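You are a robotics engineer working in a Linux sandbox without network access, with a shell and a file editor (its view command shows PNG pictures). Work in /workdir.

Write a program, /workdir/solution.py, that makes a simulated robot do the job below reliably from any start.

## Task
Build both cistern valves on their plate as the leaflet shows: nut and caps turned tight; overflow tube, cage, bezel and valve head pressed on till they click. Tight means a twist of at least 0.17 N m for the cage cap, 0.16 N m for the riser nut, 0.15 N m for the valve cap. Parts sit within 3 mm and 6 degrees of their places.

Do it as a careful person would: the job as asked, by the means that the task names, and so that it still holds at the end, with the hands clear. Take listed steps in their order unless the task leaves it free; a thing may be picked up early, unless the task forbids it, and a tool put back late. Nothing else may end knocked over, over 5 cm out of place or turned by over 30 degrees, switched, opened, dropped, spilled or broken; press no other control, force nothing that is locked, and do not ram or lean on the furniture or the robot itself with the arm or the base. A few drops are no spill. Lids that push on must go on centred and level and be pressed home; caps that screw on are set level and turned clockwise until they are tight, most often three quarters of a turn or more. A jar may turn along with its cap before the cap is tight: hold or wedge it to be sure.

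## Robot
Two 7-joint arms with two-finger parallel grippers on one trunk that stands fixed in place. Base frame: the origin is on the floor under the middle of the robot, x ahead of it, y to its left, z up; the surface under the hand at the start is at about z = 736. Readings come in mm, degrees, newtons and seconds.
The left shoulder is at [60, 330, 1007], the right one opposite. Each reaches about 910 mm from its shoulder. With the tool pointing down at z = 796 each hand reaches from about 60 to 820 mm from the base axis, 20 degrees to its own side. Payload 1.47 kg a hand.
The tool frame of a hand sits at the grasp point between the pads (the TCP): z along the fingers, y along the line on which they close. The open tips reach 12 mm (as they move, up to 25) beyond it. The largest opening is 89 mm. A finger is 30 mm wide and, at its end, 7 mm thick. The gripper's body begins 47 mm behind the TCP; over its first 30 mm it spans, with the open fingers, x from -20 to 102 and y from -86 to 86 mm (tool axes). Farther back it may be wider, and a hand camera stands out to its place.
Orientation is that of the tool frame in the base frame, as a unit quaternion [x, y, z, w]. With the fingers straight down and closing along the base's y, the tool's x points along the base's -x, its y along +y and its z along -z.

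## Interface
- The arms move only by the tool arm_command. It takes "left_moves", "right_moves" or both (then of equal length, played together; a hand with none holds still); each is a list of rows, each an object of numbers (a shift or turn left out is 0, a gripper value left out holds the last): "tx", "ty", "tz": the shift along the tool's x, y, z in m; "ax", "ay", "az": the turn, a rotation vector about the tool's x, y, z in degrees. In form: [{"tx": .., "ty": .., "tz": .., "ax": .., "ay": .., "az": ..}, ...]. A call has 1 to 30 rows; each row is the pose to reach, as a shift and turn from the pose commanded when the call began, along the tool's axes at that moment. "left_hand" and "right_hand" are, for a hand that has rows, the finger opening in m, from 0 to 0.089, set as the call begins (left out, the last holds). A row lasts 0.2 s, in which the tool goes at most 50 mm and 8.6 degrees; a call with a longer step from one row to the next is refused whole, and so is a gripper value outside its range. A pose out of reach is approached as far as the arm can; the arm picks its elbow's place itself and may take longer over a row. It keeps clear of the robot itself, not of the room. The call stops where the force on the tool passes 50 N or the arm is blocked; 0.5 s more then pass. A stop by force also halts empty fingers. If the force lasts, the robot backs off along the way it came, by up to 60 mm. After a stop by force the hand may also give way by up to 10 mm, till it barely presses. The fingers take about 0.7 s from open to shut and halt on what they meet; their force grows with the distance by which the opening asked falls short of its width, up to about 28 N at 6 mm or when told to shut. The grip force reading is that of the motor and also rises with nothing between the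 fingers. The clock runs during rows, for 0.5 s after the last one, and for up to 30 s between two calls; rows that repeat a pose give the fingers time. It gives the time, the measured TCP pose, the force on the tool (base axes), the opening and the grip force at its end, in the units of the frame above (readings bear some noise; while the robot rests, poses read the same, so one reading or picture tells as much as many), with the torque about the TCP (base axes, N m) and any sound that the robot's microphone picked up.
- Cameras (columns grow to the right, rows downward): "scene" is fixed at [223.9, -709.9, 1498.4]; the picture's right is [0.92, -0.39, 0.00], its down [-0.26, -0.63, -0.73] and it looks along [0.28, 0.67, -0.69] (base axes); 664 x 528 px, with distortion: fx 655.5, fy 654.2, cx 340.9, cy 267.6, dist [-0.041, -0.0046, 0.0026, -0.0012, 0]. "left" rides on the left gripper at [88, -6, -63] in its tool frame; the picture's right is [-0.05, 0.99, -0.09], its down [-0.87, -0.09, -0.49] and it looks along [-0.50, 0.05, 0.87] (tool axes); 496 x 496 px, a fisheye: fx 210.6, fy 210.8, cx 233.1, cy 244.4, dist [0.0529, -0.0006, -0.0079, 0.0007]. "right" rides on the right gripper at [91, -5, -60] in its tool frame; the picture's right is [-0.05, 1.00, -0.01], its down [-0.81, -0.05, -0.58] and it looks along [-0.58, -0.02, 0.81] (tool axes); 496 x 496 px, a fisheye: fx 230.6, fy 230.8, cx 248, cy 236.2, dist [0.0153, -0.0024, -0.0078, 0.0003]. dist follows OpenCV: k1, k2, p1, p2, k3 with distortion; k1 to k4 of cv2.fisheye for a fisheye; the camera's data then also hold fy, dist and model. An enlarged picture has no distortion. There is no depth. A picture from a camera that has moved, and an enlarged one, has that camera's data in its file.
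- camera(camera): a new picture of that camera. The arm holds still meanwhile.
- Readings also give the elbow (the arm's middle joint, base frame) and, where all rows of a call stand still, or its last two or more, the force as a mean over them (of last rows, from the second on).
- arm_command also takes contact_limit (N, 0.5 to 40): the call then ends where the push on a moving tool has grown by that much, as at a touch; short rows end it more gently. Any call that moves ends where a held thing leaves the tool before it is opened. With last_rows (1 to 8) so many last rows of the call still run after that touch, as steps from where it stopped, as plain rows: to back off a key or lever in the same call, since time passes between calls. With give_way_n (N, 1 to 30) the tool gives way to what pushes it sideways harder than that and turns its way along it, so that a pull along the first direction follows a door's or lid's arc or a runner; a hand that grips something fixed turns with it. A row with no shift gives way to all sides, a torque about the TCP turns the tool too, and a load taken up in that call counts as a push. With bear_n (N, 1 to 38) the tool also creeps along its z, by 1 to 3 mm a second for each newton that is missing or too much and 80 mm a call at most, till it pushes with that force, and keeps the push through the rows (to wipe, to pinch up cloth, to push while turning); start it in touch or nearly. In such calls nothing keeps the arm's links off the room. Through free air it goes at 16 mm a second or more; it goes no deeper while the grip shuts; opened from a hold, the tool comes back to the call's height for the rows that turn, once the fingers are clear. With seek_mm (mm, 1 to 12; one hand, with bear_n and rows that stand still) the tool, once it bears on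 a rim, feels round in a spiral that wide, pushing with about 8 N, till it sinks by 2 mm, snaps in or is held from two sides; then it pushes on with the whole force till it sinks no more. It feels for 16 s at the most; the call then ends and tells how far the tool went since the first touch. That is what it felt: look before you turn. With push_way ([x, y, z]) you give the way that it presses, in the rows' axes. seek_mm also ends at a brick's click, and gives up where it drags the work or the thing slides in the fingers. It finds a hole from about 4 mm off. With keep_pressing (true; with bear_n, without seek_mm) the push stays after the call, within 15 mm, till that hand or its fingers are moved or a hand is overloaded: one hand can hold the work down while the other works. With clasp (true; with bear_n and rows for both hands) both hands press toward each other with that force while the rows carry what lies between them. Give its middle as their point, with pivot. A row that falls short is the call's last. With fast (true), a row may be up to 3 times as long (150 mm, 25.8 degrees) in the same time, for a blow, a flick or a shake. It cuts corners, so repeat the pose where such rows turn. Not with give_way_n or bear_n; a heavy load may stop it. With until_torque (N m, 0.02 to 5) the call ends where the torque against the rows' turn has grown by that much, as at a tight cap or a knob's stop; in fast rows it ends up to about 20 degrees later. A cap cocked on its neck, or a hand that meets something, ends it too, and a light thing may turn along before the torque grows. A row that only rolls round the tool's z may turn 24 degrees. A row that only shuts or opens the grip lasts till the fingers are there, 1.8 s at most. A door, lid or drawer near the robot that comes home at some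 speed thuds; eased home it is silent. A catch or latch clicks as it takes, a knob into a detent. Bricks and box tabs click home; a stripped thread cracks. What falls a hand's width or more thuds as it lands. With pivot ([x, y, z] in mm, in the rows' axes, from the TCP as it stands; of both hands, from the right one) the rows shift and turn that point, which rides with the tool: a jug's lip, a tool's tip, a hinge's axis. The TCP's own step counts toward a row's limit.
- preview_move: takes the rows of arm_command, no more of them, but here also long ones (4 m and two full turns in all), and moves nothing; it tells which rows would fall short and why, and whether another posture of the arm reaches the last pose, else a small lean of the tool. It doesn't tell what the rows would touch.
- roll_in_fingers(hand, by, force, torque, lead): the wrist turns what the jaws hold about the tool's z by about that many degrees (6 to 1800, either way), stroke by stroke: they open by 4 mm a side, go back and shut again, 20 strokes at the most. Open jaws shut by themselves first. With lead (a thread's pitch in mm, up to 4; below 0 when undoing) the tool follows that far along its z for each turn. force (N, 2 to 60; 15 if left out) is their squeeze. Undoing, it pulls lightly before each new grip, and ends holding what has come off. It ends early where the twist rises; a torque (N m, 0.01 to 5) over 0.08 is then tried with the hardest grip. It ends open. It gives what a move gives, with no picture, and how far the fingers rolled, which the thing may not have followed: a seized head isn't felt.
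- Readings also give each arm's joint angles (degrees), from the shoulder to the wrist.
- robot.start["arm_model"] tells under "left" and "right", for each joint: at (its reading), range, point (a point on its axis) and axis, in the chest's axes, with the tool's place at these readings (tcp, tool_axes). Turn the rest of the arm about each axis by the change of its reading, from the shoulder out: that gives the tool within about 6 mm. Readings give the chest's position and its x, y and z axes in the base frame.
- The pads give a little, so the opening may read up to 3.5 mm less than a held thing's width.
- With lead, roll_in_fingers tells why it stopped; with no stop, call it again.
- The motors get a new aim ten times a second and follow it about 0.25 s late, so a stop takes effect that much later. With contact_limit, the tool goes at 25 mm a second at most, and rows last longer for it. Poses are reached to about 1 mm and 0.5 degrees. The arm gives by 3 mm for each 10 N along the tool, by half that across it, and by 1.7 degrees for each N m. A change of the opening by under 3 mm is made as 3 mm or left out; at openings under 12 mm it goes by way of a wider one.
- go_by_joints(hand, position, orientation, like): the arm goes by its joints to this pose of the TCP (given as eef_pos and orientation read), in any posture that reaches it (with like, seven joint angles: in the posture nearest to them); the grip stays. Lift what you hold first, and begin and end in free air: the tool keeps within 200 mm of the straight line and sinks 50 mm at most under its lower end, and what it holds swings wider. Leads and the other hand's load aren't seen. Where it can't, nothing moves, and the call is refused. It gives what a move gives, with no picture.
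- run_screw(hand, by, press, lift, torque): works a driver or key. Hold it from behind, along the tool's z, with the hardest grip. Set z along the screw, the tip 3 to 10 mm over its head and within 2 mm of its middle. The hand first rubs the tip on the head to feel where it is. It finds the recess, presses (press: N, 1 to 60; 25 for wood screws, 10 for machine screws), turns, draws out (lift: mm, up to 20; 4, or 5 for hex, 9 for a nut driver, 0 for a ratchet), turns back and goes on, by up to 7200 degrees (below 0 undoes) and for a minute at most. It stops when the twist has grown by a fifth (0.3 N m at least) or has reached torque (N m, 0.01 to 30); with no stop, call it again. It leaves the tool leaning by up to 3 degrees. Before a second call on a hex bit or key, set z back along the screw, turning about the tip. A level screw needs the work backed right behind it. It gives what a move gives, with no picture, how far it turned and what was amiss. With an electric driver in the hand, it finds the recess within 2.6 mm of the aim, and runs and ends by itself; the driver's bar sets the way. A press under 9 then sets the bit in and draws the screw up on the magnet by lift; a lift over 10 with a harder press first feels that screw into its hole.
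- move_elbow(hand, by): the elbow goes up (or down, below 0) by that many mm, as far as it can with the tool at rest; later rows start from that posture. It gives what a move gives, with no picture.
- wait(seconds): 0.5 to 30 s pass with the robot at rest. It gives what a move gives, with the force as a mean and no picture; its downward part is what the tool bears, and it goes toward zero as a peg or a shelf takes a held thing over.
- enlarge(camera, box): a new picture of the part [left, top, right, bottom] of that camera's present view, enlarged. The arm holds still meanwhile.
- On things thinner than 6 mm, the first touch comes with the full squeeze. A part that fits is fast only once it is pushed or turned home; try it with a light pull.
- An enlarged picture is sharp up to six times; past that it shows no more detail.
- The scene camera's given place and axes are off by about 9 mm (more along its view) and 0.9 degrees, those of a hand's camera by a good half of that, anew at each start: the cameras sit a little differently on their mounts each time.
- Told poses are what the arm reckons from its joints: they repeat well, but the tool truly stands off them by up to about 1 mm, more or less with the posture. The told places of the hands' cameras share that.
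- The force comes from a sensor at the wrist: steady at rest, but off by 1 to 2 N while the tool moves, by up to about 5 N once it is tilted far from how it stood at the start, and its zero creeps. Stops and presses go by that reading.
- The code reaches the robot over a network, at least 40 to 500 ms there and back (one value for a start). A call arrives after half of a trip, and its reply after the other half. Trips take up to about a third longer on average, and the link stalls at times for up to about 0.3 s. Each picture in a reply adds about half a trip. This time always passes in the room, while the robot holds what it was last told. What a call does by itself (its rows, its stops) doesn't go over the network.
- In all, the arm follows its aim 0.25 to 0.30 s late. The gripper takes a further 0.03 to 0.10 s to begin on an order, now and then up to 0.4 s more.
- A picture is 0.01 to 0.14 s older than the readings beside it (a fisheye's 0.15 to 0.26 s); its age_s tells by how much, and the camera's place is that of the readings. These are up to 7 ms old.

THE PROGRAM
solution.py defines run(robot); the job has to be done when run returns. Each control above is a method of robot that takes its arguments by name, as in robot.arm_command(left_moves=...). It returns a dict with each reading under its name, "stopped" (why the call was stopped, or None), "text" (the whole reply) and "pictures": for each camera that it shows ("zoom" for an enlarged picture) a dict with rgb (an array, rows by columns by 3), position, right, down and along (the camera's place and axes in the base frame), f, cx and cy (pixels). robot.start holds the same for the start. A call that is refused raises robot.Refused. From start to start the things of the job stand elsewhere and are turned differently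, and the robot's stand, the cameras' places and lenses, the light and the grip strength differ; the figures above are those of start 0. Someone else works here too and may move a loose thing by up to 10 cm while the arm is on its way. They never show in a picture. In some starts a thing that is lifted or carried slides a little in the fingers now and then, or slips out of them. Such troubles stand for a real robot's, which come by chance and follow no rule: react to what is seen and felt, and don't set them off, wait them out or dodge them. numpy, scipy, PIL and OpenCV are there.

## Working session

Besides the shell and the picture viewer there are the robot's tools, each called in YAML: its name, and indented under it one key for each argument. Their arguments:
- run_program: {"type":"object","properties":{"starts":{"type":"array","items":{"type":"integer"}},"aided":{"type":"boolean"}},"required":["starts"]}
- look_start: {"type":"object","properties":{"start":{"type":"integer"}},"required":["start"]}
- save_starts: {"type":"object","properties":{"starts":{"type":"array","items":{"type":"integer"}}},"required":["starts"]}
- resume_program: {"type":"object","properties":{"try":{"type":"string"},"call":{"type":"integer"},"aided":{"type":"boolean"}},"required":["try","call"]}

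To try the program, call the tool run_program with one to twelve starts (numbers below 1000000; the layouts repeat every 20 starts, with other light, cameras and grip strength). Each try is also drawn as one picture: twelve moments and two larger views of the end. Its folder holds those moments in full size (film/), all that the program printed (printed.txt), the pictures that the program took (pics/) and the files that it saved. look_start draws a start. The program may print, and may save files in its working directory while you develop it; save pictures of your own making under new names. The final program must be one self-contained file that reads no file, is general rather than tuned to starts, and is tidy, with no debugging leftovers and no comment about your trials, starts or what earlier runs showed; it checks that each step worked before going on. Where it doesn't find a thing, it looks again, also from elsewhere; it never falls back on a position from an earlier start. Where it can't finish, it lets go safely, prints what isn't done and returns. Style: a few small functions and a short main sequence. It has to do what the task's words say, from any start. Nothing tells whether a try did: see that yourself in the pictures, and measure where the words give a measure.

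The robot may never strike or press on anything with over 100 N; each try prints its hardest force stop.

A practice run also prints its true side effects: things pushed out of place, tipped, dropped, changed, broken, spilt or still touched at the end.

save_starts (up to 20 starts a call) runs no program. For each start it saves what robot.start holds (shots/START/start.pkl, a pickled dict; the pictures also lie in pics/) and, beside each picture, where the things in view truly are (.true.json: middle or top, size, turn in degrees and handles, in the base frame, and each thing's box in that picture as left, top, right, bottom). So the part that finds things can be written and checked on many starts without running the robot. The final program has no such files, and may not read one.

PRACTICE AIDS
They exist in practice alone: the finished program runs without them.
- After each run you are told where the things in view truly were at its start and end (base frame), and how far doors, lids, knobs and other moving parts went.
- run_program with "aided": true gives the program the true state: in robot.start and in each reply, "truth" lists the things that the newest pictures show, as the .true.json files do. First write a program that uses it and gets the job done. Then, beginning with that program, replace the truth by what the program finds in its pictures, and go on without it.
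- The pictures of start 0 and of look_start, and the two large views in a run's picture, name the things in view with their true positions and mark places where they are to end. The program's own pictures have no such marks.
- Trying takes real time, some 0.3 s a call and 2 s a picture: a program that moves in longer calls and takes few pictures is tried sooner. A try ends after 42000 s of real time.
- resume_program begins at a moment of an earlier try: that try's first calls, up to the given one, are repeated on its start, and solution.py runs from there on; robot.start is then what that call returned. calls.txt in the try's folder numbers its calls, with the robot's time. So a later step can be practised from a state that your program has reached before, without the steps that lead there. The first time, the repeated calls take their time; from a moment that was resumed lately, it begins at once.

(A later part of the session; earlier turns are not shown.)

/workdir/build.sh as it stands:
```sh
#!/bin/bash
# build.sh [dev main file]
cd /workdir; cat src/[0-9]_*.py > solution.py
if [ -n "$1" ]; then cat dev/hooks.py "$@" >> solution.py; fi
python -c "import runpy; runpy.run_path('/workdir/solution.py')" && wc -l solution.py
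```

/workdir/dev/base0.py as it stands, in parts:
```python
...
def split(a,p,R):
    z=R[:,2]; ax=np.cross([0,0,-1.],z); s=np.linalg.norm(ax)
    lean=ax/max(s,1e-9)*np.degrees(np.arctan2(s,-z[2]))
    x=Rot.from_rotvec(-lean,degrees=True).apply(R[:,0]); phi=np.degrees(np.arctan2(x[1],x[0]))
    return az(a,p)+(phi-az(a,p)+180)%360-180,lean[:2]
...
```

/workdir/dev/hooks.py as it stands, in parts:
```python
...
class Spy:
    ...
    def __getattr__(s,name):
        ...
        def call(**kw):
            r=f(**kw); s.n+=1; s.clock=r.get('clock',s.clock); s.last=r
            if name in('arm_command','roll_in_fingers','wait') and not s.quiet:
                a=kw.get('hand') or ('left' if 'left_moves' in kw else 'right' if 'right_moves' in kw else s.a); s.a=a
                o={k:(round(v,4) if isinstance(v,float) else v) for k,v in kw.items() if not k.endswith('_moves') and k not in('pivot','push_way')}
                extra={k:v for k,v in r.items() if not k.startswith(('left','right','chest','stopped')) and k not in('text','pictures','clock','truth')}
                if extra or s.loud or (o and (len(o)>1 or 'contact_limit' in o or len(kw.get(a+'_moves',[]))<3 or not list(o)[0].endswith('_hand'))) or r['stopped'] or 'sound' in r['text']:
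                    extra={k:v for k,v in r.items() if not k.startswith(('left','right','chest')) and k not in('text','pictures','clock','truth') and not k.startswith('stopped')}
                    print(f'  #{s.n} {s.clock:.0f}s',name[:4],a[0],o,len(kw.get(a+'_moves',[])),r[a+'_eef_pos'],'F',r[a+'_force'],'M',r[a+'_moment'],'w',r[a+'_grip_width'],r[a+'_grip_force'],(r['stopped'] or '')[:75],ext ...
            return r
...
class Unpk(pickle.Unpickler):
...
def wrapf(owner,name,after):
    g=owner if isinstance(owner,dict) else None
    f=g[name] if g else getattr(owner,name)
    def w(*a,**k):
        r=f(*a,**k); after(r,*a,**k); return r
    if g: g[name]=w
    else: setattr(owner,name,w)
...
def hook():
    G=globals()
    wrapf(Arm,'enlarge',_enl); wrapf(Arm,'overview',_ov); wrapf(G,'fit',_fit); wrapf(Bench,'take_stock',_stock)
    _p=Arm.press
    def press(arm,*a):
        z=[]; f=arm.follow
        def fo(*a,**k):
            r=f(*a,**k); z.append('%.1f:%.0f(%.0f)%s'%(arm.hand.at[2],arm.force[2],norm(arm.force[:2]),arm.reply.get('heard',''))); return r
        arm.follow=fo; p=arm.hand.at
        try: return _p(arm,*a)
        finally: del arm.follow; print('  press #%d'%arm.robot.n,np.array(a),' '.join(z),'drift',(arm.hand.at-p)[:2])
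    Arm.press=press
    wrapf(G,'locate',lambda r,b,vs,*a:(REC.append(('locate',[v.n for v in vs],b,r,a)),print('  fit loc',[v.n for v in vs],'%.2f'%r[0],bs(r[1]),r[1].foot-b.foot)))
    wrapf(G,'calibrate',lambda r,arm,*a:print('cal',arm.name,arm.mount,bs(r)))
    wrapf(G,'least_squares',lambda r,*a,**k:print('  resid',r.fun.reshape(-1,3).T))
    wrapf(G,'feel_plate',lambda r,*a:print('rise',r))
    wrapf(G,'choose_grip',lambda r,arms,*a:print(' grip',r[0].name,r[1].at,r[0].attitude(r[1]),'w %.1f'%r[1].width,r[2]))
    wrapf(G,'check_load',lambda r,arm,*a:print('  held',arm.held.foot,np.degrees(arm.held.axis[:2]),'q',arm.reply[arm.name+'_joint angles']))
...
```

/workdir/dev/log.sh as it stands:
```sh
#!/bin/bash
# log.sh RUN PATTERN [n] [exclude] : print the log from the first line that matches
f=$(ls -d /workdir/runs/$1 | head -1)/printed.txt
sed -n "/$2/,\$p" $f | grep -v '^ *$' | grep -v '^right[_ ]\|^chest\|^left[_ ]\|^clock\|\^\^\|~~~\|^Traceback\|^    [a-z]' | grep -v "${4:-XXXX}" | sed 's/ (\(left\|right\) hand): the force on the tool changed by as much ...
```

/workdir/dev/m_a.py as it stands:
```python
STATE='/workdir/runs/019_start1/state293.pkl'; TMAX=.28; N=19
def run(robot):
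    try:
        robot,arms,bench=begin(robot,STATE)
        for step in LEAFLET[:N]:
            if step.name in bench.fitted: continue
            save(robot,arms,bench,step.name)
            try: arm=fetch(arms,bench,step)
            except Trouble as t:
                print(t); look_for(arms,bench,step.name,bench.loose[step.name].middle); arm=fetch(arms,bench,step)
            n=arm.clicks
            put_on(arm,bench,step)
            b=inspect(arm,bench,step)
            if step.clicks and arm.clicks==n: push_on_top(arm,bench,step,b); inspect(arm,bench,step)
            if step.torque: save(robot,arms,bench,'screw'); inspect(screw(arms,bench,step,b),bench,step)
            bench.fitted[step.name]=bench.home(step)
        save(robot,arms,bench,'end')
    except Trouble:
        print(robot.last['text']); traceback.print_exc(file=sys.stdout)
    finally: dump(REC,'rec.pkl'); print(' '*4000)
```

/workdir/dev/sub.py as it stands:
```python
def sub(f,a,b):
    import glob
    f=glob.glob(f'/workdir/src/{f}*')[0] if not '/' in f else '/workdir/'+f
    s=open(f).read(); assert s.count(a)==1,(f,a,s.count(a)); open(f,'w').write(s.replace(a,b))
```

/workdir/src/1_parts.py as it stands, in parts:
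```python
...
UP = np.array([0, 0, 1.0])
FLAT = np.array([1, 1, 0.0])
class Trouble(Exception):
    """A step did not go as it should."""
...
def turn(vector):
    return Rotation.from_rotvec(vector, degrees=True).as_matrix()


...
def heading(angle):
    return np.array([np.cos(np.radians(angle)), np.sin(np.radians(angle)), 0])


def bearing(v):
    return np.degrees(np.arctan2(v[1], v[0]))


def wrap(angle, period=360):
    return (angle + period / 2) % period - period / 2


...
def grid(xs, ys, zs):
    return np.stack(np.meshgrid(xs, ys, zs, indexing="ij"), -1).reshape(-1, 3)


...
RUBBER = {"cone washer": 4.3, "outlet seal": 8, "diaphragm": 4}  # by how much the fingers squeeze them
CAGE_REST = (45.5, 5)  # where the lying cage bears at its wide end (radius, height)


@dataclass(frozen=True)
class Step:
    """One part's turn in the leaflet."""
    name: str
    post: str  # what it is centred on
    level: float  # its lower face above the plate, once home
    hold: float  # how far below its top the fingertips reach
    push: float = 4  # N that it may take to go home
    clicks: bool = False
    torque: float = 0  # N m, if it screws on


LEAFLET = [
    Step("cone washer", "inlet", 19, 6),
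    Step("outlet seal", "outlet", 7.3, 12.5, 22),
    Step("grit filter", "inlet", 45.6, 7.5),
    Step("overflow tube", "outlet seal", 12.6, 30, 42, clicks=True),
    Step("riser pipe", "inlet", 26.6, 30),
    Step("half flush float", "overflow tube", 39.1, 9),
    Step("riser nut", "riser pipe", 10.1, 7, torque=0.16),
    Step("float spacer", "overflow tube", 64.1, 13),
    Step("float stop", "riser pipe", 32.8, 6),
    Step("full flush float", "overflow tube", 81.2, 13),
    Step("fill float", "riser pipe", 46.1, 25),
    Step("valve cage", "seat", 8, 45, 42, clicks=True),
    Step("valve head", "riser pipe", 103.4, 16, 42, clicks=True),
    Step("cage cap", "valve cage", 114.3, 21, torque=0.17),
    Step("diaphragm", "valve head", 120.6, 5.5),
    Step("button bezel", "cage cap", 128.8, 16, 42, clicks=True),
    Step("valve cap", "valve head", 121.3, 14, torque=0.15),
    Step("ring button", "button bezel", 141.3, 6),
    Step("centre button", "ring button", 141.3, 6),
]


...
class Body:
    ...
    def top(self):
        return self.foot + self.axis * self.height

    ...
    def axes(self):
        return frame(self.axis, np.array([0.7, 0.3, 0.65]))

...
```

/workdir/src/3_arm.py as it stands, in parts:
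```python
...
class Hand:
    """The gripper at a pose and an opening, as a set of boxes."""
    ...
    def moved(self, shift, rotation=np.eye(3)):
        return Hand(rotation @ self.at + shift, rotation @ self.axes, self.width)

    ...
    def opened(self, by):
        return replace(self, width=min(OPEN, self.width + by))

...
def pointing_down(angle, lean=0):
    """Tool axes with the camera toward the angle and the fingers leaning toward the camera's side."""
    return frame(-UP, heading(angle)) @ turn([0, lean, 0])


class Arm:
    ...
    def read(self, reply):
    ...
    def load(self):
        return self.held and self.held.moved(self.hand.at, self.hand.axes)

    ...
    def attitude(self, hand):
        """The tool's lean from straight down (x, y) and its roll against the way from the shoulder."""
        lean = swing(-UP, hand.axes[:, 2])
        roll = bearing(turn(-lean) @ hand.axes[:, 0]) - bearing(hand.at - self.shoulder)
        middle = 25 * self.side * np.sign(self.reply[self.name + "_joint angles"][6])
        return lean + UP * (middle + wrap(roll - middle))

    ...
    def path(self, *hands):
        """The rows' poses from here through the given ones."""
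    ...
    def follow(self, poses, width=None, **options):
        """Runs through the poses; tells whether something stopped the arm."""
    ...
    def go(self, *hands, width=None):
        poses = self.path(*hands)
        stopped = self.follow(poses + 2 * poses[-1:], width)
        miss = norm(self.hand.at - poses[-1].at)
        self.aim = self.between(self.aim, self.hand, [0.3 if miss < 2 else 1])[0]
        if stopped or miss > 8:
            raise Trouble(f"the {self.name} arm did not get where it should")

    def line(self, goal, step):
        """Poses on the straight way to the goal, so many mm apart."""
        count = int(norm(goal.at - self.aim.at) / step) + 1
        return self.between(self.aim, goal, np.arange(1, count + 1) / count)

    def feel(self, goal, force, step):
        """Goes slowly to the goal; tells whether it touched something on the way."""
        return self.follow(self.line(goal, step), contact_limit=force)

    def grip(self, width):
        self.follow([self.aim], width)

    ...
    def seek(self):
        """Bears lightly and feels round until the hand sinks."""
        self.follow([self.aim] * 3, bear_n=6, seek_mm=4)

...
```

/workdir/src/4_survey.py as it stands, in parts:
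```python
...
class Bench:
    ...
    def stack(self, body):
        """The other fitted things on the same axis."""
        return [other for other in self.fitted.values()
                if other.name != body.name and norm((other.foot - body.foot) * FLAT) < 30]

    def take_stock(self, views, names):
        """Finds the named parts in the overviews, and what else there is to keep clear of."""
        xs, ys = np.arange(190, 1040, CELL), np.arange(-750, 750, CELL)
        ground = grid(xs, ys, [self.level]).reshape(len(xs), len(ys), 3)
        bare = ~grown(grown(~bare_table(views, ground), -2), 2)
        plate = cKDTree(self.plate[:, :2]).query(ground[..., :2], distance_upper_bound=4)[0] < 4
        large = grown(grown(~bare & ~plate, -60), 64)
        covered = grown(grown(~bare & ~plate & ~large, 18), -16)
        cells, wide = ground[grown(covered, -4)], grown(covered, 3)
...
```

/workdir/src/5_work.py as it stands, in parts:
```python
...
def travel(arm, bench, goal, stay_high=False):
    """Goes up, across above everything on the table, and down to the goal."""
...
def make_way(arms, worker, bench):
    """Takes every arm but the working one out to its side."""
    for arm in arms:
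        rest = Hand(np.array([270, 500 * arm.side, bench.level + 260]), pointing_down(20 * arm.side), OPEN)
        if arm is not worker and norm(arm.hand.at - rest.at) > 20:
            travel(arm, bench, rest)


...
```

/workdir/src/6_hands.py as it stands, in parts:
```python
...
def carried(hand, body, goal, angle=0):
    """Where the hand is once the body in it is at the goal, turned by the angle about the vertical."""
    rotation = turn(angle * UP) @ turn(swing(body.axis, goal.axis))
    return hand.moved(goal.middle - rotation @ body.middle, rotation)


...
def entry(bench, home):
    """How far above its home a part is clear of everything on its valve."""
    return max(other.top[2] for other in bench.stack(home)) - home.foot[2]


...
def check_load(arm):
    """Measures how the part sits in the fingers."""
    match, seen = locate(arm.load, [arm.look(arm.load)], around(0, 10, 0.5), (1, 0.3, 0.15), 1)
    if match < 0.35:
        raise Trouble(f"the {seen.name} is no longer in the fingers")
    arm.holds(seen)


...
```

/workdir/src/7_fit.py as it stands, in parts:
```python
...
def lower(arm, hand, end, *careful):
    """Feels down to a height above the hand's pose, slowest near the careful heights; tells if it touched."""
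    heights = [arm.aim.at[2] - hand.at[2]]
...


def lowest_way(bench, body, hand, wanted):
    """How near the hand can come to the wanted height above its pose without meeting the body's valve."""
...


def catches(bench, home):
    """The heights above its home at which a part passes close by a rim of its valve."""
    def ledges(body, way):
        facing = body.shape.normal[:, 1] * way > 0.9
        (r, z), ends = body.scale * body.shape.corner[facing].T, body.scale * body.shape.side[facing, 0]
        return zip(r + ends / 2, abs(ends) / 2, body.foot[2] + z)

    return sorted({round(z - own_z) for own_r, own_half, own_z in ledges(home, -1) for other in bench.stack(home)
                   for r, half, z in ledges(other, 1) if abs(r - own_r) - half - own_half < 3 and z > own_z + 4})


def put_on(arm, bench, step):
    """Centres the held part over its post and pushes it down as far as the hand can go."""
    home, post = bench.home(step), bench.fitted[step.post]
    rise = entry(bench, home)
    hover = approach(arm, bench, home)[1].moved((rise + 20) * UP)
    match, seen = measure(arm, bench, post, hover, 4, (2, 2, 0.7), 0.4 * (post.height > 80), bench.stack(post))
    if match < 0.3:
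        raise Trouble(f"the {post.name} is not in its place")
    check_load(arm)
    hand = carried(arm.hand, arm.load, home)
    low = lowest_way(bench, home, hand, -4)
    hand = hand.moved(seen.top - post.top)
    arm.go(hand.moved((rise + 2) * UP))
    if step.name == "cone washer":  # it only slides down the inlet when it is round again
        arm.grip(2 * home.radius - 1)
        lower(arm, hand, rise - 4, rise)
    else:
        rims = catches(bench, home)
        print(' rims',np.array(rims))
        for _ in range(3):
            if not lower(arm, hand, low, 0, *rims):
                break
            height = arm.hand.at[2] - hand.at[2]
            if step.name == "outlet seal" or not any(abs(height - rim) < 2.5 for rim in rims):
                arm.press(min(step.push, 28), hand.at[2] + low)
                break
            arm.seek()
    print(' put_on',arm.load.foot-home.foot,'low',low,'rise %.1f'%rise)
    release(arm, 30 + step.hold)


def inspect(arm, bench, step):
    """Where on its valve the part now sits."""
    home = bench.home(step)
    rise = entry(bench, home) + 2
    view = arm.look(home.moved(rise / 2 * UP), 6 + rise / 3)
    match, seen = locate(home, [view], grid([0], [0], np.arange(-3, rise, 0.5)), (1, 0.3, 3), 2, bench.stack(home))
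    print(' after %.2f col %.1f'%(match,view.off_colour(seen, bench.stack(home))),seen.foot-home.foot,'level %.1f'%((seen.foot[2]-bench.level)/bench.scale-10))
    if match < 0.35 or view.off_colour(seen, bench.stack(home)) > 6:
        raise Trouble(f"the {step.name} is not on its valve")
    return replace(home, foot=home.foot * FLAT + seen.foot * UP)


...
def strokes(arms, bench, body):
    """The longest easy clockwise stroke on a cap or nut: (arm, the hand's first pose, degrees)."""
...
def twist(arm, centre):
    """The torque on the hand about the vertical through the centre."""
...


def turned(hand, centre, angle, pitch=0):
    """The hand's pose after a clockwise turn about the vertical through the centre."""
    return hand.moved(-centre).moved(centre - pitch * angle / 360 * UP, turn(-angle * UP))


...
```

```bash
cd /workdir && grep -v '^ *$' runs/023_start1/printed.txt | cut -c1-1000 | head -50
```

```text
    5:0.00 12:0.02 18:0.02 24:0.06 30:0.02 36:0.01 42:0.02 48:0.00 54:-0.02 60:-0.03 66:-0.01 72:-0.00 78:0.01 84:0.03 90:0.03 96:-0.05 102:0.03 108:0.02 114:-0.01 120:0.05 125:0.03 132:0.06 138:0.07 144:0.04 150:0.09 156:0.06 162:0.08 168:0.10 174:0.09 180:0.05
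 truth [('grit filter', 96.0, [790.0, 811.0]), ('riser pipe', 176.0, [768.0, 858.0]), ('riser nut', -46.0, [756.0, 779.0])]
    6:0.04 12:0.03 18:0.04 24:0.06 30:0.04 36:0.02 42:-0.00 48:0.02 54:-0.01 60:-0.02 66:-0.02 72:0.02 78:0.02 84:0.02 90:0.02 96:0.01 102:0.00 108:0.05 114:0.01 120:0.05 126:0.07 132:0.05 138:0.08 144:0.06 150:0.10 156:0.06 162:0.09 168:0.06 174:0.08 180:0.08
 truth [('grit filter', 96.0, [790.0, 811.0]), ('riser pipe', 176.0, [768.0, 858.0]), ('riser nut', 131.0, [755.0, 778.0])]
    6:0.04 12:0.02 18:0.03 24:0.03 30:0.03 36:-0.01 42:0.01 48:-0.03 54:-0.01 60:-0.01 66:-0.05 72:-0.02 78:-0.02 84:-0.03 90:-0.01 96:0.02 102:-0.02 108:0.02 114:-0.02 120:0.06 126:0.02 132:0.03 138:0.03 144:0.08 150:0.03 156:0.09 162:0.12 168:0.08 174:0.09 180:0.07
 truth [('grit filter', 96.0, [790.0, 811.0]), ('riser pipe', 176.0, [768.0, 858.0]), ('riser nut', -52.0, [754.0, 777.0])]
    6:0.05 12:0.03 18:0.03 24:-0.03 30:-0.01 36:-0.00 42:-0.02 48:-0.07 54:-0.00 60:-0.04 66:-0.00 72:-0.00 78:-0.02 84:0.00 90:-0.02 96:-0.01 102:-0.02 108:0.01 114:0.04 120:-0.01 126:0.03 132:0.09 138:0.01 144:0.06 150:0.06 156:0.09 162:0.05 168:0.00 174:0.14 176:0.07
 truth [('grit filter', 96.0, [790.0, 811.0]), ('riser pipe', 176.0, [768.0, 858.0]), ('riser nut', 132.0, [753.0, 776.0])]
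    5:0.03 12:0.00 18:0.03 24:0.02 30:-0.01 35:0.05 41:0.10 47:0.18 49:0.19 51:0.22 53:0.26 55:0.20 57:0.22 59:0.22 61:0.27 63:0.56 65:0.44 67:0.51 69:0.30 71:0.32 73:0.28 75:0.25 77:0.11 82:0.63 85:0.56 86:0.50 88:0.45 91:0.43 93:0.34 95:0.37 97:0.23 99:0.23 101:0.31 102:0.56 104:0.56 106:0.51 108:0.60 110:0.52 112:0.48 115:0.45 117:0.41 119:0.42 121:0.30 123:0.30 124:0.55 126:0.66 128:0.71 130:0.66 132:0.63 135:0.53 137:0.46 138:0.44 141:0.36 143:0.36 145:0.35 147:0.52 148:0.72 150:0.60 152:0.67 154:0.65 156:0.54 159:0.48 161:0.45 161:0.42 162:0.44 163:0.34 164:0.38 165:0.31 165:0.22 166:0.28
 truth [('grit filter', 96.0, [790.0, 811.0]), ('riser pipe', 176.0, [768.0, 858.0]), ('riser nut', 71.0, [752.0, 775.0])]
== end at call 584, 855s
```

```bash
cd /workdir && cat > /tmp/e.py <<'EOF'
exec(open('dev/sub.py').read())
s=open('src/7_fit.py').read()
s=s[:s.index('def turned(')]+'''def turned(hand, centre, angle):
    """The hand's pose after a clockwise turn down the thread whose axis goes through the centre."""
    return hand.moved(-centre).moved(centre - PITCH * angle / 360 * UP, turn(-angle * UP))


def is_tight(arm, centre, idle, torque):
    """Turns on in small steps; tells whether the twist passes the torque with room to spare."""
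    for _ in range(14):
        arm.follow([turned(arm.aim, centre, 2)])
        print('    tw %.2f'%(twist(arm, centre) - idle),end='')
        if twist(arm, centre) - idle > 1.8 * torque:
            return True
    return False


def screw(arms, bench, step, body):
    """Turns a cap or nut down, stroke by stroke, until it is tight; gives the arm that did it."""
    home = bench.home(step)
    arm, last, stroke = strokes(arms, bench, home)
    print(' strokes',arm.name,arm.attitude(last),stroke)
    make_way(arms, arm, bench)
    height, stopped = body.foot[2] - home.foot[2], False
    travel(arm, bench, last.opened(10).moved((height + 20) * UP))
    for _ in range(2600 // stroke + 2):
        start = last.opened(10).moved(max(height, 0) * UP)
        arm.feel(start, 4, 4)
        idle = twist(arm, home.foot)
        arm.grip(0)
        if abs(arm.hand.width - last.width) > 3:
            raise Trouble(f"the fingers missed the {step.name}")
        tight = stopped and is_tight(arm, home.foot, idle, step.torque)
        stopped = not stopped and arm.follow([turned(start, home.foot, angle) for angle in steps(0, stroke)], until_torque=0.2)
        done = wrap(bearing(start.axes[:, 1]) - bearing(arm.aim.axes[:, 1]) - 90) + 90
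        print('   h %.1f'%height,'a %.0f'%done,'tw %.2f'%(twist(arm, home.foot)-idle),arm.force)
        arm.grip(start.width)
        if tight:
            arm.go(arm.aim.moved(40 * UP))
            return arm
        arm.follow([turned(arm.aim, home.foot, -angle) for angle in steps(0, done)])
        height -= PITCH * done / 360
    raise Trouble(f"the {step.name} does not get tight")


def steps(a, b):
    return np.linspace(a, b, int(abs(b - a) / 8.2) + 2)[1:]
'''
open('src/7_fit.py','w').write(s)
sub('1_','CAGE_REST =','PITCH = 2  # of the threads\nCAGE_REST =')
sub('1_','"riser pipe", 10.1,','"riser pipe", 10.6,')
sub('1_','"inlet", 45.6, 7.5)','"inlet", 45.6, 7.5, 20)')
sub('7_','''    check_load(arm)
    hand = carried(arm.hand, arm.load, home)
    low = lowest_way(bench, home, hand, -4)
    hand = hand.moved(seen.top - post.top)
''','''    bench.recentre(seen)
    check_load(arm)
    home = bench.home(step)
    hand = carried(arm.hand, arm.load, home)
    low = lowest_way(bench, home, hand, -4)
''')
sub('4_','''    def take_stock(''','''    def recentre(self, post):
        """Notes where a fitted thing was just seen, and the rest of its valve with it."""
        for body in self.stack(post):
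            self.fitted[body.name] = replace(body, foot=post.foot * FLAT + body.foot * UP, axis=UP)
        self.fitted[post.name] = replace(post, foot=post.foot * FLAT + self.fitted[post.name].foot * UP)

    def take_stock(''')
sub('7_','''    home = bench.home(step)
    rise = entry(bench, home) + 2
''','''    home, post = bench.home(step), bench.fitted[step.post]
    home = home.moved((home.middle - post.top)[2] * post.axis * FLAT)
    rise = entry(bench, home) + 2
''')
sub('7_','grid([0], [0], np.arange(-3, rise, 0.5))','np.outer(np.arange(-3, rise, 0.5), post.axis)')
open('dev/hooks.py','a').write('''
def tru(robot,bench,name):
    for x in robot.last.get('truth') or []:
        if x['name']==name: print(' TRUE',name,x['centre'],'yaw',x.get('yaw'),'tilt',x.get('tilt'),'levels',(np.array(x['foot_top_z'])-bench.level)/bench.scale-10)
''')
sub('dev/hooks.py',"    wrapf(G,'feel_plate'","    wrapf(G,'inspect',lambda r,arm,bench,step:tru(arm.robot,bench,step.name))\n    wrapf(G,'feel_plate'")
sub('dev/hooks.py',"if name in('arm_command','roll_in_fingers','wait') and not s.quiet:","if name in('arm_command','roll_in_fingers','wait') and (r['stopped'] or r.get('heard') or not s.quiet and not any(f.name in('screw','release') for f in traceback.extract_stack())):")
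sub('dev/m_a.py',"except Trouble:\n        print(robot","except Exception:\n        print(robot")
EOF
python /tmp/e.py && ./build.sh dev/m_a.py
```

```text
1316 solution.py
```

resume_program:
  try: "019_start1"
  call: 293
  aided: true

```text
start 1: the program ran to its end; ended at 701 s after 116 calls; force stops 0; side effects: none; picture: runs/024_start1/film.png
truly, at the start (base frame, mm): outlet seal middle [369.0, -340.0, 740.0], turned -61.0 degrees; half flush float middle [668.0, -175.0, 744.0], turned 117.0 degrees; float spacer middle [528.0, -521.0, 740.0], turned 84.0 degrees; full flush float middle [597.0, -430.0, 740.0], turned -10.0 degrees; ring button middle [438.0, 221.0, 743.0], turned 143.0 degrees; centre button middle [321.0, -424.0, 744.0], turned 123.0 degrees; cone washer middle [548.0, 130.0, 735.0], turned 42.0 degrees; grit filter middle [707.0, 114.0, 742.0], turned -158.0 degrees; riser pipe middle [472.0, -191.0, 776.0], turned 167.0 degrees; float stop middle [663.0, -92.0, 738.0], turned 174.0 degrees; fill float middle [424.0, 132.0, 751.0], turned -77.0 degrees; diaphragm middle [607.0, -87.0, 739.0], turned 87.0 degrees; overflow tube middle [332.0, 98.0, 748.0], turned 176.0 degrees; valve cage middle [777.0, 219.0, 764.0], turned -137.0 degrees; cage cap middle [385.0, 331.0, 743.0], turned 14.0 degrees; button bezel middle [399.0, -74.0, 745.0], turned 24.0 degrees
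truly, at the end (base frame, mm): outlet seal middle [512.0, 19.0, 757.0], turned -33.0 degrees; half flush float middle [513.0, 20.0, 795.0], turned 72.0 degrees; float spacer middle [512.0, 20.0, 817.0], turned -141.0 degrees; full flush float middle [597.0, -430.0, 740.0], turned -10.0 degrees; ring button middle [438.0, 221.0, 743.0], turned 143.0 degrees; centre button middle [321.0, -424.0, 744.0], turned 123.0 degrees; riser pipe middle [504.0, -106.0, 813.0], turned 168.0 degrees; float stop middle [663.0, -92.0, 738.0], turned 174.0 degrees; fill float middle [424.0, 132.0, 751.0], turned -77.0 degrees; diaphragm middle [607.0, -87.0, 739.0], turned 87.0 degrees; overflow tube middle [512.0, 19.0, 806.0], turned -11.0 degrees; valve cage middle [777.0, 219.0, 764.0], turned -137.0 degrees; cage cap middle [385.0, 331.0, 743.0], turned 14.0 degrees; button bezel middle [399.0, -74.0, 745.0], turned 24.0 degrees; riser nut middle [504.0, -106.0, 764.0], turned 70.0 degrees; valve head middle [337.0, -50.0, 746.0], turned -32.0 degrees
```

```bash
cd /workdir && dev/log.sh 024_start1 "rims" 130 "fit \[\|held\|'contact_limit': 4"
```

```text
 rims [7 19 86]
 #311 477s arm_ l {'cl': 3} 22 [510.8, -111.3, 876.7] F [-0.4, -0.1, 0.1] M [0.02, -0.06, 0.0] w 39.1 27.6 stop 18
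 press #314 [4. 812.63] 876.6:3(1) 876.6:5(2) 876.8:0(1) drift [0. 1.1]
 put_on [0.66 0.44 83.17] low 19.0 rise 105.5
 fit loc [317] 0.71 riser nut [504.34 -106.08 761.15] ax[0.81 -1.04] s0.995 [-0.22 0.01 8.86]
 after 0.71 col 0.2 [-0.22 0.01 8.86] level 19.5
 TRUE riser nut [504.0, -106.0, 774.0] yaw 110.0 tilt 0 levels [20.35 43.46]
== screw at call 317, 482s
 strokes right [25.71 30.64 114.89] 180
 h 8.9 a 180 tw 0.08 [-3.7 0. -0.3]
 h 7.9 a 180 tw 0.12 [-3.5 -2.4 1.5]
 h 6.9 a 180 tw 0.01 [-2.8 1.4 -0.3]
 h 5.9 a 180 tw 0.06 [-4.1 -1.9 0.1]
 h 4.9 a 180 tw 0.06 [-3.3 -1. -0.5]
 h 3.9 a 180 tw 0.11 [-3.7 -0.2 1.2]
 h 2.9 a 180 tw 0.03 [-2.4 0.7 -0.1]
 h 1.9 a 180 tw 0.08 [-2.7 1.1 -0.6]
 h 0.9 a 180 tw 0.07 [-3.7 0.1 0. ]
 h -0.1 a 180 tw 0.05 [-0.9 2.5 -0.4]
 #373 641s arm_ r {'until_torque': 0.2} 22 [506.8, -120.2, 780.1] F [-0.5, 1.4, -0.1] M [0.03, -0.05, -0.23] w 39.1 28.2 stop 7 (right hand): the torque grew by the amount asked; the com 
 h -1.1 a 38 tw -0.22 [-0.5 1.4 -0.1]
 fit loc [381] 0.51 riser nut [504.64 -106.07 752.27] ax[-0.27 0.36] s0.995 [0.07 0.02 -0.02]
 after 0.51 col 0.8 [0.07 0.02 -0.02] level 10.6
== float spacer at call 381, 649s
 grip right [527.56 -520.56 759.95] [-0. 0. -77.83] w 34.4 14
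 fit loc [384, 386] 0.93 float spacer [527.74 -520.59 731.35] ax[0. -0.] s0.995 [0.18 -0.03 -0.13]
 #389 667s arm_ r {'right_hand': 0.0} 1 [528.6, -520.4, 759.8] F [0.0, -0.4, -0.4] M [0.07, -0.03, -0.01] w 34.4 28.3 
 fit loc [391] 0.83 float spacer [528.49 -521.18 761.25] ax[0.21 -0.3 ] s0.995 [-0.18 -0.13 -0.07]
 fit loc [394, 396] 0.69 overflow tube [511.56 19.95 754.91] ax[-0.06 -0.02] s0.995 [-0.24 0.5 0.63]
 fit loc [397] 0.82 float spacer [511.3 19.42 877.35] ax[-0.15 0.1 ] s0.995 [-0.32 -0.08 0.1 ]
 rims [52]
 #399 685s arm_ r {'cl': 3} 22 [511.4, 20.1, 839.2] F [-0.2, -0.2, -0.3] M [0.05, -0.05, -0.01] w 34.4 27.8 
 #400 686s arm_ r {'cl': 3} 9 [511.5, 20.3, 836.8] F [-0.1, -0.3, -0.1] M [0.07, -0.04, 0.0] w 34.4 28.2 stop 6
 press #403 [4. 831.] 836.8:3(2) 836.8:6(2) 836.8:0(0) drift [0.1 0.2]
 put_on [0.37 0.72 2.8 ] low -3.0 rise 52.2
 fit loc [406] 0.80 float spacer [511.26 20.22 806.86] ax[-0.01 0.26] s0.995 [-0.19 0.25 1.31]
 after 0.80 col 1.0 [-0.19 0.25 1.31] level 65.4
 TRUE float spacer [512.0, 20.0, 817.0] yaw -141.0 tilt 0 levels [66.56 83.64]
== float stop at call 406, 692s
 grip right [662.23 -91.15 762.92] [-0. 0. 138.37] w 32.9 14
the right arm did not get where it should
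 line 1304, in run
 line 1050, in fetch
 line 992, in pick
 line 979, in measure
 line 789, in travel
 line 587, in go
<run_path>.Trouble: the right arm did not get where it should
During handling of the above exception, another exception occurred:
 line 1306, in run
 line 896, in look_for
 line 803, in overview
 line 789, in travel
 line 587, in go
<run_path>.Trouble: the right arm did not get where it should
```

```bash
cd /workdir && grep "^    tw" runs/024_start1/printed.txt; sed -n '/== float stop/,$p' runs/024_start1/printed.txt | grep "^right" | cut -c1-400; grep "held" runs/024_start1/printed.txt | tail -2; python - <<'EOF'
import pickle
s=pickle.load(open('shots/1/start.pkl','rb'))
for a in ('left','right'):
    m=s['arm_model'][a]
    print({k:v for k,v in m.items() if k!='joints'})
    for j in m.get('joints',[]): print(j)
for i in range(20):
    s=pickle.load(open(f'shots/{i}/start.pkl','rb')); print(i,s['left_joint angles'],s['right_joint angles'])
EOF
```

```text
    tw 0.38   h -1.3 a 2 tw 0.38 [2.9 0.6 0.2]
right_eef_pos: [722.4, -117.7, 917.1]
right_orientation: [0.32, 0.947, 0.008, 0.0]
right_force: [-0.3, -0.1, -0.2]
right_moment: [0.02, -0.08, 0.0]
right_grip_width: 87.6
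right_grip_force: 0.1
right_joint angles: [174.7, -74.5, -91.5, 40.8, -78.0, 99.9, -106.2]
right_elbow: [346.2, -304.0, 1084.0]
right hand out of reach, approached as far as the arm can: row 1 (row 1: joint 1 at its end (1 is at the shoulder); short by 3.0 mm and 3.0 degrees)
right joints allow a turn about the tool's z of: [280.0, -70.0]
    return arm.go(*corners, corners[1] if stay_high else goal, width=None if arm.held else goal.width)
    return arm.go(*corners, corners[1] if stay_high else goal, width=None if arm.held else goal.width)
{'at': [44.14, -22.09, -9.43, 118.62, -3.4, 83.2, -144.0], 'range': [[-175.0, 175.0], [-116.0, 118.0], [-175.0, 175.0], [-3.0, 181.0], [-175.0, 175.0], [-95.0, 178.0], [-175.0, 175.0]], 'point': [[60.0, 330.0, 0.0], [60.0, 330.0, 0.0], [-19.1, 406.7, 271.5], [21.4, 379.5, 291.0], [307.4, 179.0, 327.3], [307.4, 179.0, 327.3], [368.9, 134.3, 230.3]], 'axis': [[0.0, 0.0, -1.0], [0.6965, 0.7176, 0.0], [0.2698, -0.2619, -0.9266], [0.5782, 0.8136, -0.0616], [-0.8052, 0.5811, 0.1181], [0.585, 0.8111, -0.0027], [0.0013, 0.0024, 1.0]], 'slides': [False, False, False, False, False, False, False], 'tcp': [368.7, 134.0, 80.5], 'tool_axes': [[-1.0, -0.0035, 0.0013], [-0.0035, 1.0, -0.0024], [-0.0013, -0.0024, -1.0]]}
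{'at': [98.03, -30.56, -69.79, 118.08, -29.6, 75.5, -140.84], 'range': [[-175.0, 175.0], [-116.0, 118.0], [-175.0, 175.0], [-3.0, 181.0], [-175.0, 175.0], [-95.0, 178.0], [-175.0, 175.0]], 'point': [[60.0, -330.0, 0.0], [60.0, -330.0, 0.0], [80.8, -477.5, 252.3], [127.4, -455.2, 261.5], [421.5, -264.3, 241.1], [421.5, -264.3, 241.1], [480.4, -216.3, 144.1]], 'axis': [[0.0, 0.0, 1.0], [-0.9902, -0.1397, 0.0], [0.071, -0.5034, 0.8611], [-0.4549, 0.7519, 0.4771], [0.7498, 0.6125, -0.2504], [-0.6329, 0.7742, -0.0013], [0.0008, -0.001, -1.0]], 'slides': [False, False, False, False, False, False, False], 'tcp': [480.5, -216.4, -5.7], 'tool_axes': [[-1.0, -0.0018, -0.0008], [-0.0018, 1.0, -0.001], [0.0008, -0.001, -1.0]]}
0 [93.1, -37.4, -66.6, 121.0, -34.5, 78.1, -140.5] [55.6, -10.4, -26.0, 115.5, -4.8, 74.0, -148.8]
1 [44.1, -22.1, -9.4, 118.6, -3.4, 83.2, -144.0] [98.0, -30.6, -69.8, 118.1, -29.6, 75.5, -140.8]
2 [44.3, -27.4, -22.4, 124.0, -10.2, 81.7, -154.3] [26.5, -1.7, 5.8, 110.1, 0.2, 71.5, -147.7]
3 [67.0, -42.5, -38.2, 127.1, -24.7, 88.8, -142.6] [65.4, -15.5, -35.0, 113.4, -9.0, 79.6, -147.0]
4 [71.1, -27.3, -52.3, 121.1, -21.8, 77.3, -153.0] [54.4, -17.7, -15.6, 112.5, -4.7, 84.6, -140.1]
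5 [69.1, -35.6, -39.8, 124.8, -22.0, 84.5, -142.8] [57.9, -22.3, -19.6, 114.0, -7.4, 87.2, -140.0]
6 [44.6, -29.8, -22.6, 118.4, -11.0, 89.5, -155.2] [55.1, -19.5, -16.8, 114.6, -5.6, 84.2, -140.1]
7 [47.3, -31.1, -25.0, 123.6, -12.6, 85.1, -153.5] [47.9, -15.6, -9.8, 111.6, -2.6, 83.8, -141.1]
8 [30.6, -23.2, -10.7, 120.5, -4.2, 82.3, -158.7] [54.5, -18.5, -16.0, 111.6, -5.0, 86.3, -140.3]
9 [93.6, -45.6, -54.9, 106.7, -36.6, 100.9, -139.4] [28.4, -1.0, 4.2, 111.1, 0.1, 69.9, -147.3]
10 [44.4, -22.2, -9.5, 115.9, -3.5, 86.1, -144.2] [85.0, -37.7, -67.3, 111.5, -34.7, 86.0, -154.4]
11 [48.8, -12.4, -20.6, 113.1, -4.5, 78.5, -150.4] [66.0, -21.1, -37.7, 123.0, -13.2, 74.5, -146.2]
12 [-61.4, -29.9, 32.3, 125.7, 15.7, 80.6, 144.7] [29.4, 9.6, 12.0, 92.9, -2.0, 77.7, -138.4]
13 [48.6, -12.0, -20.3, 112.8, -4.2, 78.5, -150.4] [66.0, -21.9, -38.1, 124.6, -13.9, 73.3, -146.0]
14 [36.3, -8.8, 4.1, 111.1, 0.6, 77.7, -139.7] [74.9, -49.9, -51.7, 123.8, -36.9, 92.0, -145.9]
15 [107.6, -26.9, -89.1, 103.4, -27.5, 78.5, -155.5] [33.4, -6.1, -3.8, 113.2, -0.4, 72.9, -150.2]
16 [73.0, -22.7, -43.0, 122.6, -15.8, 74.9, -143.6] [108.4, -52.5, -77.7, 99.5, -51.0, 93.7, -146.5]
17 [68.4, -36.4, -27.3, 118.4, -15.8, 94.8, -135.6] [66.1, -16.5, -36.5, 119.1, -10.1, 74.5, -146.6]
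18 [71.7, -27.3, -41.5, 121.8, -18.0, 79.8, -143.2] [57.7, -25.5, -20.4, 121.1, -8.6, 83.0, -139.8]
19 [27.0, 1.9, 7.4, 111.0, -0.3, 67.1, -145.5] [89.1, -39.7, -72.5, 113.8, -37.9, 82.3, -152.7]
```

```bash
cd /workdir && for r in 017_start1 019_start1 020_start1 017_start19 017_start2; do echo $r; grep -h "^ grip\|held" runs/$r/printed.txt | sed 's/.*held.* q /   /' | tr -d '\n' | sed 's/ grip/\n/g' | sed 's/  */ /g'; echo; done
```

```text
017_start1

 right [546.75 129.09 758.53] [-0. 0. 26.68] w 28.7 14 [55.8, 53.5, -19.5, 69.2, 17.6, 60.3, -34.8] [62.6, 18.3, -37.6, 119.4, 15.1, 47.7, -8.7]
 right [ 375.54 -338.47 760.32] [-0. -0. 11.54] w 28.4 14 [53.6, -13.9, -59.9, 159.2, -24.2, 30.2, 5.6] [65.3, 36.2, -32.3, 100.2, 24.2, 50.6, -17.8] #142 206s arm_ r {'bear_n': 6, 'seek_mm': 4} 3 [518.1, 24.9, 780.8] F [-0.7, -0.6, 0.8] M [0.03, -0.06, 0.01] w 21.1 2.3 stopped in row 3 (right hand): it sank and bears again, or is held from two {'the right tool went since the first touch': [-0.1, 0.1, -2.4]}['chest axes: [[1.0, 0.0, 0.0], [0.0, 1.0, 0.0], [0.0, 0.0, 1.0]]', 'stopped in row 3 (right hand): it sank and bears again, or is held from two sides; the commanded pose is now the measured one'] #151 215s arm_ r {} 4 [520.1, 26.2, 785.9] F [-0.8, 0.3, -2.4] M [0.03, 0.01, 0.0] w 20.4 0.6 stopped in row 3 (right hand): the held thing left the tool; the commanded 
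 left [706.27 113.85 769.38] [ 0. -0. 48.49] w 16.0 14 [5.7, 56.3, 22.1, 62.9, -20.3, 64.3, 57.6] [11.9, 44.5, 45.2, 84.5, -33.1, 64.9, -11.9] #172 259s arm_ l {'bear_n': 6, 'seek_mm': 4} 3 [505.8, -107.3, 828.1] F [-0.1, 0.2, 1.2] M [0.05, -0.03, 0.0] w 16.1 27.5 stopped in row 3 (left hand): it sank and bears again, or is held from two {'the left tool went since the first touch': [1.0, -0.7, -4.5]}['chest axes: [[1.0, 0.0, 0.0], [0.0, 1.0, 0.0], [0.0, 0.0, 1.0]]', 'stopped in row 3 (left hand): it sank and bears again, or is held from two sides; the commanded pose is now the measured one']
 left [324.47 127.63 762.75] [-37.35 -8.84 -38.37] w 26.9 14 [5.8, -8.1, 23.8, 163.9, 98.9, 30.3, -138.2]
 left [477.71 450.12 830.17] [0. 0. 3.96] w 26.9 14 [-14.0, 2.4, -1.9, 133.5, 0.2, 44.1, 3.9] [15.2, 20.5, 21.0, 106.0, -7.6, 54.7, -0.6]
 right [ 471.84 -189.99 815.32] [-0. -0. 1.22] w 24.5 14 [69.2, 5.9, -50.6, 134.3, 6.8, 41.9, -6.1] [71.6, 11.8, -47.2, 116.2, 11.0, 55.8, -1.1]
 right [ 667.82 -174.48 771.04] [ 0. -0. 125.65] w 42.1 14
019_start1

 right [ 667.82 -174.48 771.04] [ 0. -0. 125.65] w 42.1 14
 right [ 613.98 -129.53 771.07] [-0. -0. 60.11] w 42.1 14 [157.1, -50.1, -124.9, 95.4, -46.5, 60.2, -32.6] [169.8, -36.8, -118.4, 95.3, -34.5, 68.9, 24.3]
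 left [534.13 327.13 770.99] [ -0. 0. 140.35] w 38.9 14 [-19.2, 16.9, 19.7, 126.9, -8.9, 37.4, 146.7] [16.8, 40.4, 41.0, 76.8, -26.5, 72.7, 18.6]
020_start1

 left [534.13 327.13 770.99] [ -0. 0. 140.35] w 38.9 14 [-18.9, 16.9, 19.5, 126.9, -8.8, 37.4, 146.9] [17.0, 40.6, 41.0, 76.4, -26.8, 73.2, 19.1]
017_start19

 left [394.4 69.1 776.08] [ 0. 0. 37.96] w 27.5 14 [-2.0, 10.1, 39.4, 137.6, -11.1, 35.1, 46.0] [-0.1, 22.6, 39.7, 112.2, -18.1, 51.5, 18.8]
 right [ 518.11 -382.98 777.79] [ 0. -0. -3.4] w 27.2 14 [36.4, 18.0, -43.3, 129.2, 19.7, 39.2, -10.9] [62.0, 40.0, -18.5, 86.2, 14.3, 55.9, 4.5] #143 252s arm_ r {'bear_n': 6, 'seek_mm': 4} 3 [479.8, 135.4, 793.3] F [1.2, 1.7, 0.3] M [0.03, -0.09, 0.0] w 18.0 2.4 stopped in row 3 (right hand): the held thing left the tool; the commanded {'the right tool went since the first touch': [0.4, 1.1, -6.6]}['chest axes: [[1.0, 0.0, 0.0], [0.0, 1.0, 0.0], [0.0, 0.0, 1.0]]', 'stopped in row 3 (right hand): the held thing left the tool; the commanded pose is now the measured one']
 right [571.52 45.67 786.76] [ 0. 0. 113.71] w 15.4 14 [35.2, 41.2, 1.5, 83.3, -1.2, 55.6, -113.0] [50.3, 20.3, -12.8, 107.6, 5.6, 52.9, -10.2] #178 321s arm_ r {'bear_n': 6, 'seek_mm': 4} 3 [485.0, 9.2, 839.8] F [0.6, 0.0, 1.0] M [0.04, -0.03, -0.02] w 15.6 28.2 stopped in row 3 (right hand): it sank and bears again, or is held from two {'the right tool went since the first touch': [-0.9, -0.5, -5.9]}['chest axes: [[1.0, 0.0, 0.0], [0.0, 1.0, 0.0], [0.0, 0.0, 1.0]]', 'stopped in row 3 (right hand): it sank and bears again, or is held from two sides; the commanded pose is now the measured one']
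 right [236.67 227.53 783.83] [ 2.44 30.74 21.28] w 25.8 14
017_start2

 left [366.57 138.2 768.52] [ 0. -0. -7.97] w 30.9 14
```

```bash
cd /workdir && cat > /tmp/e.py <<'EOF'
exec(open('dev/sub.py').read())
sub('3_','''    def line(self, goal, step):''','''    def untwist(self, height):
        """If the joints have wound up toward their ends, unwinds them at that height, near the shoulder."""
        _, _, upper_arm, _, forearm, wrist, _ = self.reply[self.name + "_joint angles"]
        if abs(upper_arm) > 95 or abs(forearm) > 130 or wrist < 0:
            way, back = bearing(self.hand.at - self.shoulder), self.aim
            hand = Hand((self.shoulder + 450 * heading(way)) * FLAT + height * UP, pointing_down(way), back.width)
            self.aim = self.hand
            self.follow(self.path(hand))
            self.read(self.robot.go_by_joints(hand=self.name, position=hand.at.tolist(),
                                              orientation=Rotation.from_matrix(hand.axes).as_quat().tolist(),
                                              like=[-self.side * way, 10, 0, 100, 0, 70, 0]))
            self.aim = self.hand
            self.go(back.moved((height - back.at[2]) / 2 * UP), back)

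    def line(self, goal, step):''')
sub('5_','''            return arm.go(*corners, corners[1] if stay_high else goal, width=None if arm.held else goal.width)
''','''            if arm.follow(arm.path(*corners), None if arm.held else goal.width):
                raise Trouble(f"the {arm.name} arm was stopped on its way")
            arm.untwist(bench.level + 380)
            return arm.go(corners[1] if stay_high else goal)
''')
sub('5_','[270, 500 * arm.side, bench.level + 260]), pointing_down(20 * arm.side)','[420, 550 * arm.side, bench.level + 260]), pointing_down(30 * arm.side)')
s=open('src/7_fit.py').read()
s=s[:s.index('def catches(')]+s[s.index('def put_on('):]
open('src/7_fit.py','w').write(s)
sub('7_','''        rims = catches(bench, home)
        print(' rims',np.array(rims))
        for _ in range(3):
            if not lower(arm, hand, low, 0, *rims):
                break
            height = arm.hand.at[2] - hand.at[2]
            if step.name == "outlet seal" or not any(abs(height - rim) < 2.5 for rim in rims):
                arm.press(min(step.push, 28), hand.at[2] + low)
                break
            arm.seek()
''','''        caught = np.inf
        while lower(arm, hand, low, rise, post.top[2] - home.foot[2], step.rest):
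            height = arm.hand.at[2] - hand.at[2]
            if not step.rest + 2.5 < height < caught - 2:
                arm.press(min(step.push, 28), hand.at[2] + low)
                break
            caught = height
            arm.seek()
''')
sub('1_','''    push: float = 4  # N''','''    rest: float = 0  # how far above home it stops by itself
    push: float = 4  # N''')
s=open('src/1_parts.py').read()
s=s[:s.index('LEAFLET = [')]+'''LEAFLET = [
    Step("cone washer", "inlet", 19, 6),
    Step("outlet seal", "outlet", 7, 12.5, 10, 22),
    Step("grit filter", "inlet", 45.6, 7.5, 3, 20),
    Step("overflow tube", "outlet seal", 12.6, 30, 5, 42, clicks=True),
    Step("riser pipe", "inlet", 26.6, 30),
    Step("half flush float", "overflow tube", 41, 9),
    Step("riser nut", "riser pipe", 10.6, 7, 10, torque=0.16),
    Step("float spacer", "overflow tube", 66.2, 13),
    Step("float stop", "riser pipe", 33.3, 6),
    Step("full flush float", "overflow tube", 83.3, 13),
    Step("fill float", "riser pipe", 46.6, 25),
    Step("valve cage", "seat", 8, 45, 3, 42, clicks=True),
    Step("valve head", "riser pipe", 103.4, 16, 5, 42, clicks=True),
    Step("cage cap", "valve cage", 114.3, 21, 6, torque=0.17),
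    Step("diaphragm", "valve head", 120.6, 5.5),
    Step("button bezel", "cage cap", 128.8, 16, 4, 42, clicks=True),
    Step("valve cap", "valve head", 121.3, 14, 6, torque=0.15),
    Step("ring button", "button bezel", 141.3, 6),
    Step("centre button", "ring button", 141.3, 6),
]
'''+s[s.index('\n\n@dataclass(frozen=True)\nclass Body'):]
open('src/1_parts.py','w').write(s)
sub('dev/m_a.py',"019_start1/state293","024_start1/state406")
sub('dev/hooks.py',"if name in('arm_command','roll_in_fingers','wait')","if name=='go_by_joints': print('  #%d untwist'%s.n,kw['hand'],r[kw['hand']+'_joint angles'],r['stopped'])\n            if 'out of reach' in r.get('text',''): print('  #%d'%s.n,[l[:5]+l[57:] for l in r['text'].split('\\n') if 'out of reach' in l],r['left_joint angles' if 'left_moves' in kw else 'right_joint angles'])\n            if name in('arm_command','roll_in_fingers','wait')")
EOF
python /tmp/e.py && ./build.sh dev/m_a.py
```

```text
1323 solution.py
```

resume_program:
  try: "024_start1"
  call: 406
  aided: true

```text
start 1: the program ran to its end; ended at 709 s after 7 calls; force stops 0; side effects: none; picture: runs/025_start1/film.png
truly, at the start (base frame, mm): outlet seal middle [369.0, -340.0, 740.0], turned -61.0 degrees; half flush float middle [668.0, -175.0, 744.0], turned 117.0 degrees; float spacer middle [528.0, -521.0, 740.0], turned 84.0 degrees; full flush float middle [597.0, -430.0, 740.0], turned -10.0 degrees; ring button middle [438.0, 221.0, 743.0], turned 143.0 degrees; centre button middle [321.0, -424.0, 744.0], turned 123.0 degrees; cone washer middle [548.0, 130.0, 735.0], turned 42.0 degrees; grit filter middle [707.0, 114.0, 742.0], turned -158.0 degrees; riser pipe middle [472.0, -191.0, 776.0], turned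 167.0 degrees; float stop middle [663.0, -92.0, 738.0], turned 174.0 degrees; fill float middle [424.0, 132.0, 751.0], turned -77.0 degrees; diaphragm middle [607.0, -87.0, 739.0], turned 87.0 degrees; overflow tube middle [332.0, 98.0, 748.0], turned 176.0 degrees; valve cage middle [777.0, 219.0, 764.0], turned -137.0 degrees; cage cap middle [385.0, 331.0, 743.0], turned 14.0 degrees; button bezel middle [399.0, -74.0, 745.0], turned 24.0 degrees
truly, at the end (base frame, mm): outlet seal middle [512.0, 19.0, 757.0], turned -33.0 degrees; half flush float middle [513.0, 20.0, 795.0], turned 72.0 degrees; float spacer middle [512.0, 20.0, 817.0], turned -141.0 degrees; full flush float middle [597.0, -430.0, 740.0], turned -10.0 degrees; ring button middle [438.0, 221.0, 743.0], turned 143.0 degrees; centre button middle [321.0, -424.0, 744.0], turned 123.0 degrees; riser pipe middle [504.0, -106.0, 813.0], turned 168.0 degrees; float stop middle [663.0, -92.0, 738.0], turned 174.0 degrees; fill float middle [424.0, 132.0, 751.0], turned -77.0 degrees; diaphragm middle [607.0, -87.0, 739.0], turned 87.0 degrees; overflow tube middle [512.0, 19.0, 806.0], turned -11.0 degrees; valve cage middle [777.0, 219.0, 764.0], turned -137.0 degrees; cage cap middle [385.0, 331.0, 743.0], turned 14.0 degrees; button bezel middle [399.0, -74.0, 745.0], turned 24.0 degrees; riser nut middle [504.0, -106.0, 764.0], turned 70.0 degrees; valve head middle [337.0, -50.0, 746.0], turned -32.0 degrees
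```

```bash
cd /workdir && dev/log.sh 025_start1 "==" 130 "fit \[\|held\|'contact_limit': 4"
```

```text
== float stop at call 406, 0s
 grip right [662.23 -91.15 762.92] [-0. 0. 138.37] w 32.9 14
 #409 ['right: row 17 (row 17: joint 1 at its end (1 is at the shoulder); short by 12.0 mm and 6.0 degrees)'] [174.9, -75.8, -91.6, 41.4, -79.2, 99.2, -110.1]
the right arm did not get where it should
 #411 ['right: row 1 (row 1: joint 1 at its end (1 is at the shoulder); short by 27.0 mm and 0.0 degrees)'] [175.6, -74.6, -91.4, 40.0, -78.7, 100.6, -110.6]
 #412 ['right: row 1 (row 1: joint 1 at its end (1 is at the shoulder); short by 3.0 mm and 3.0 degrees)'] [175.4, -74.6, -91.3, 39.6, -78.3, 100.3, -106.6]
 #412 707s arm_ r {'right_hand': 0.088} 2 [722.6, -117.3, 917.3] F [-0.2, -0.4, -0.3] M [0.06, -0.07, -0.01] w 87.6 0.0 
 line 1311, in run
 line 1068, in fetch
 line 1010, in pick
 line 997, in measure
 line 807, in travel
 line 588, in go
<run_path>.Trouble: the right arm did not get where it should
During handling of the above exception, another exception occurred:
 line 1313, in run
 line 914, in look_for
 line 821, in overview
 line 807, in travel
 line 588, in go
<run_path>.Trouble: the right arm did not get where it should
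```

```bash
cd /workdir && cat > /tmp/e.py <<'EOF'
exec(open('dev/sub.py').read())
sub('3_','''        _, _, upper_arm, _, forearm, wrist, _ = self.reply[self.name + "_joint angles"]
        if abs(upper_arm) > 95 or abs(forearm) > 130 or wrist < 0:''','''        joints = np.array(self.reply[self.name + "_joint angles"])
        if (abs(joints[[0, 2, 4]]) > [115, 115, 140]).any() or joints[5] < 0:''')
EOF
python /tmp/e.py && ./build.sh dev/m_a.py
```

```text
1323 solution.py
```

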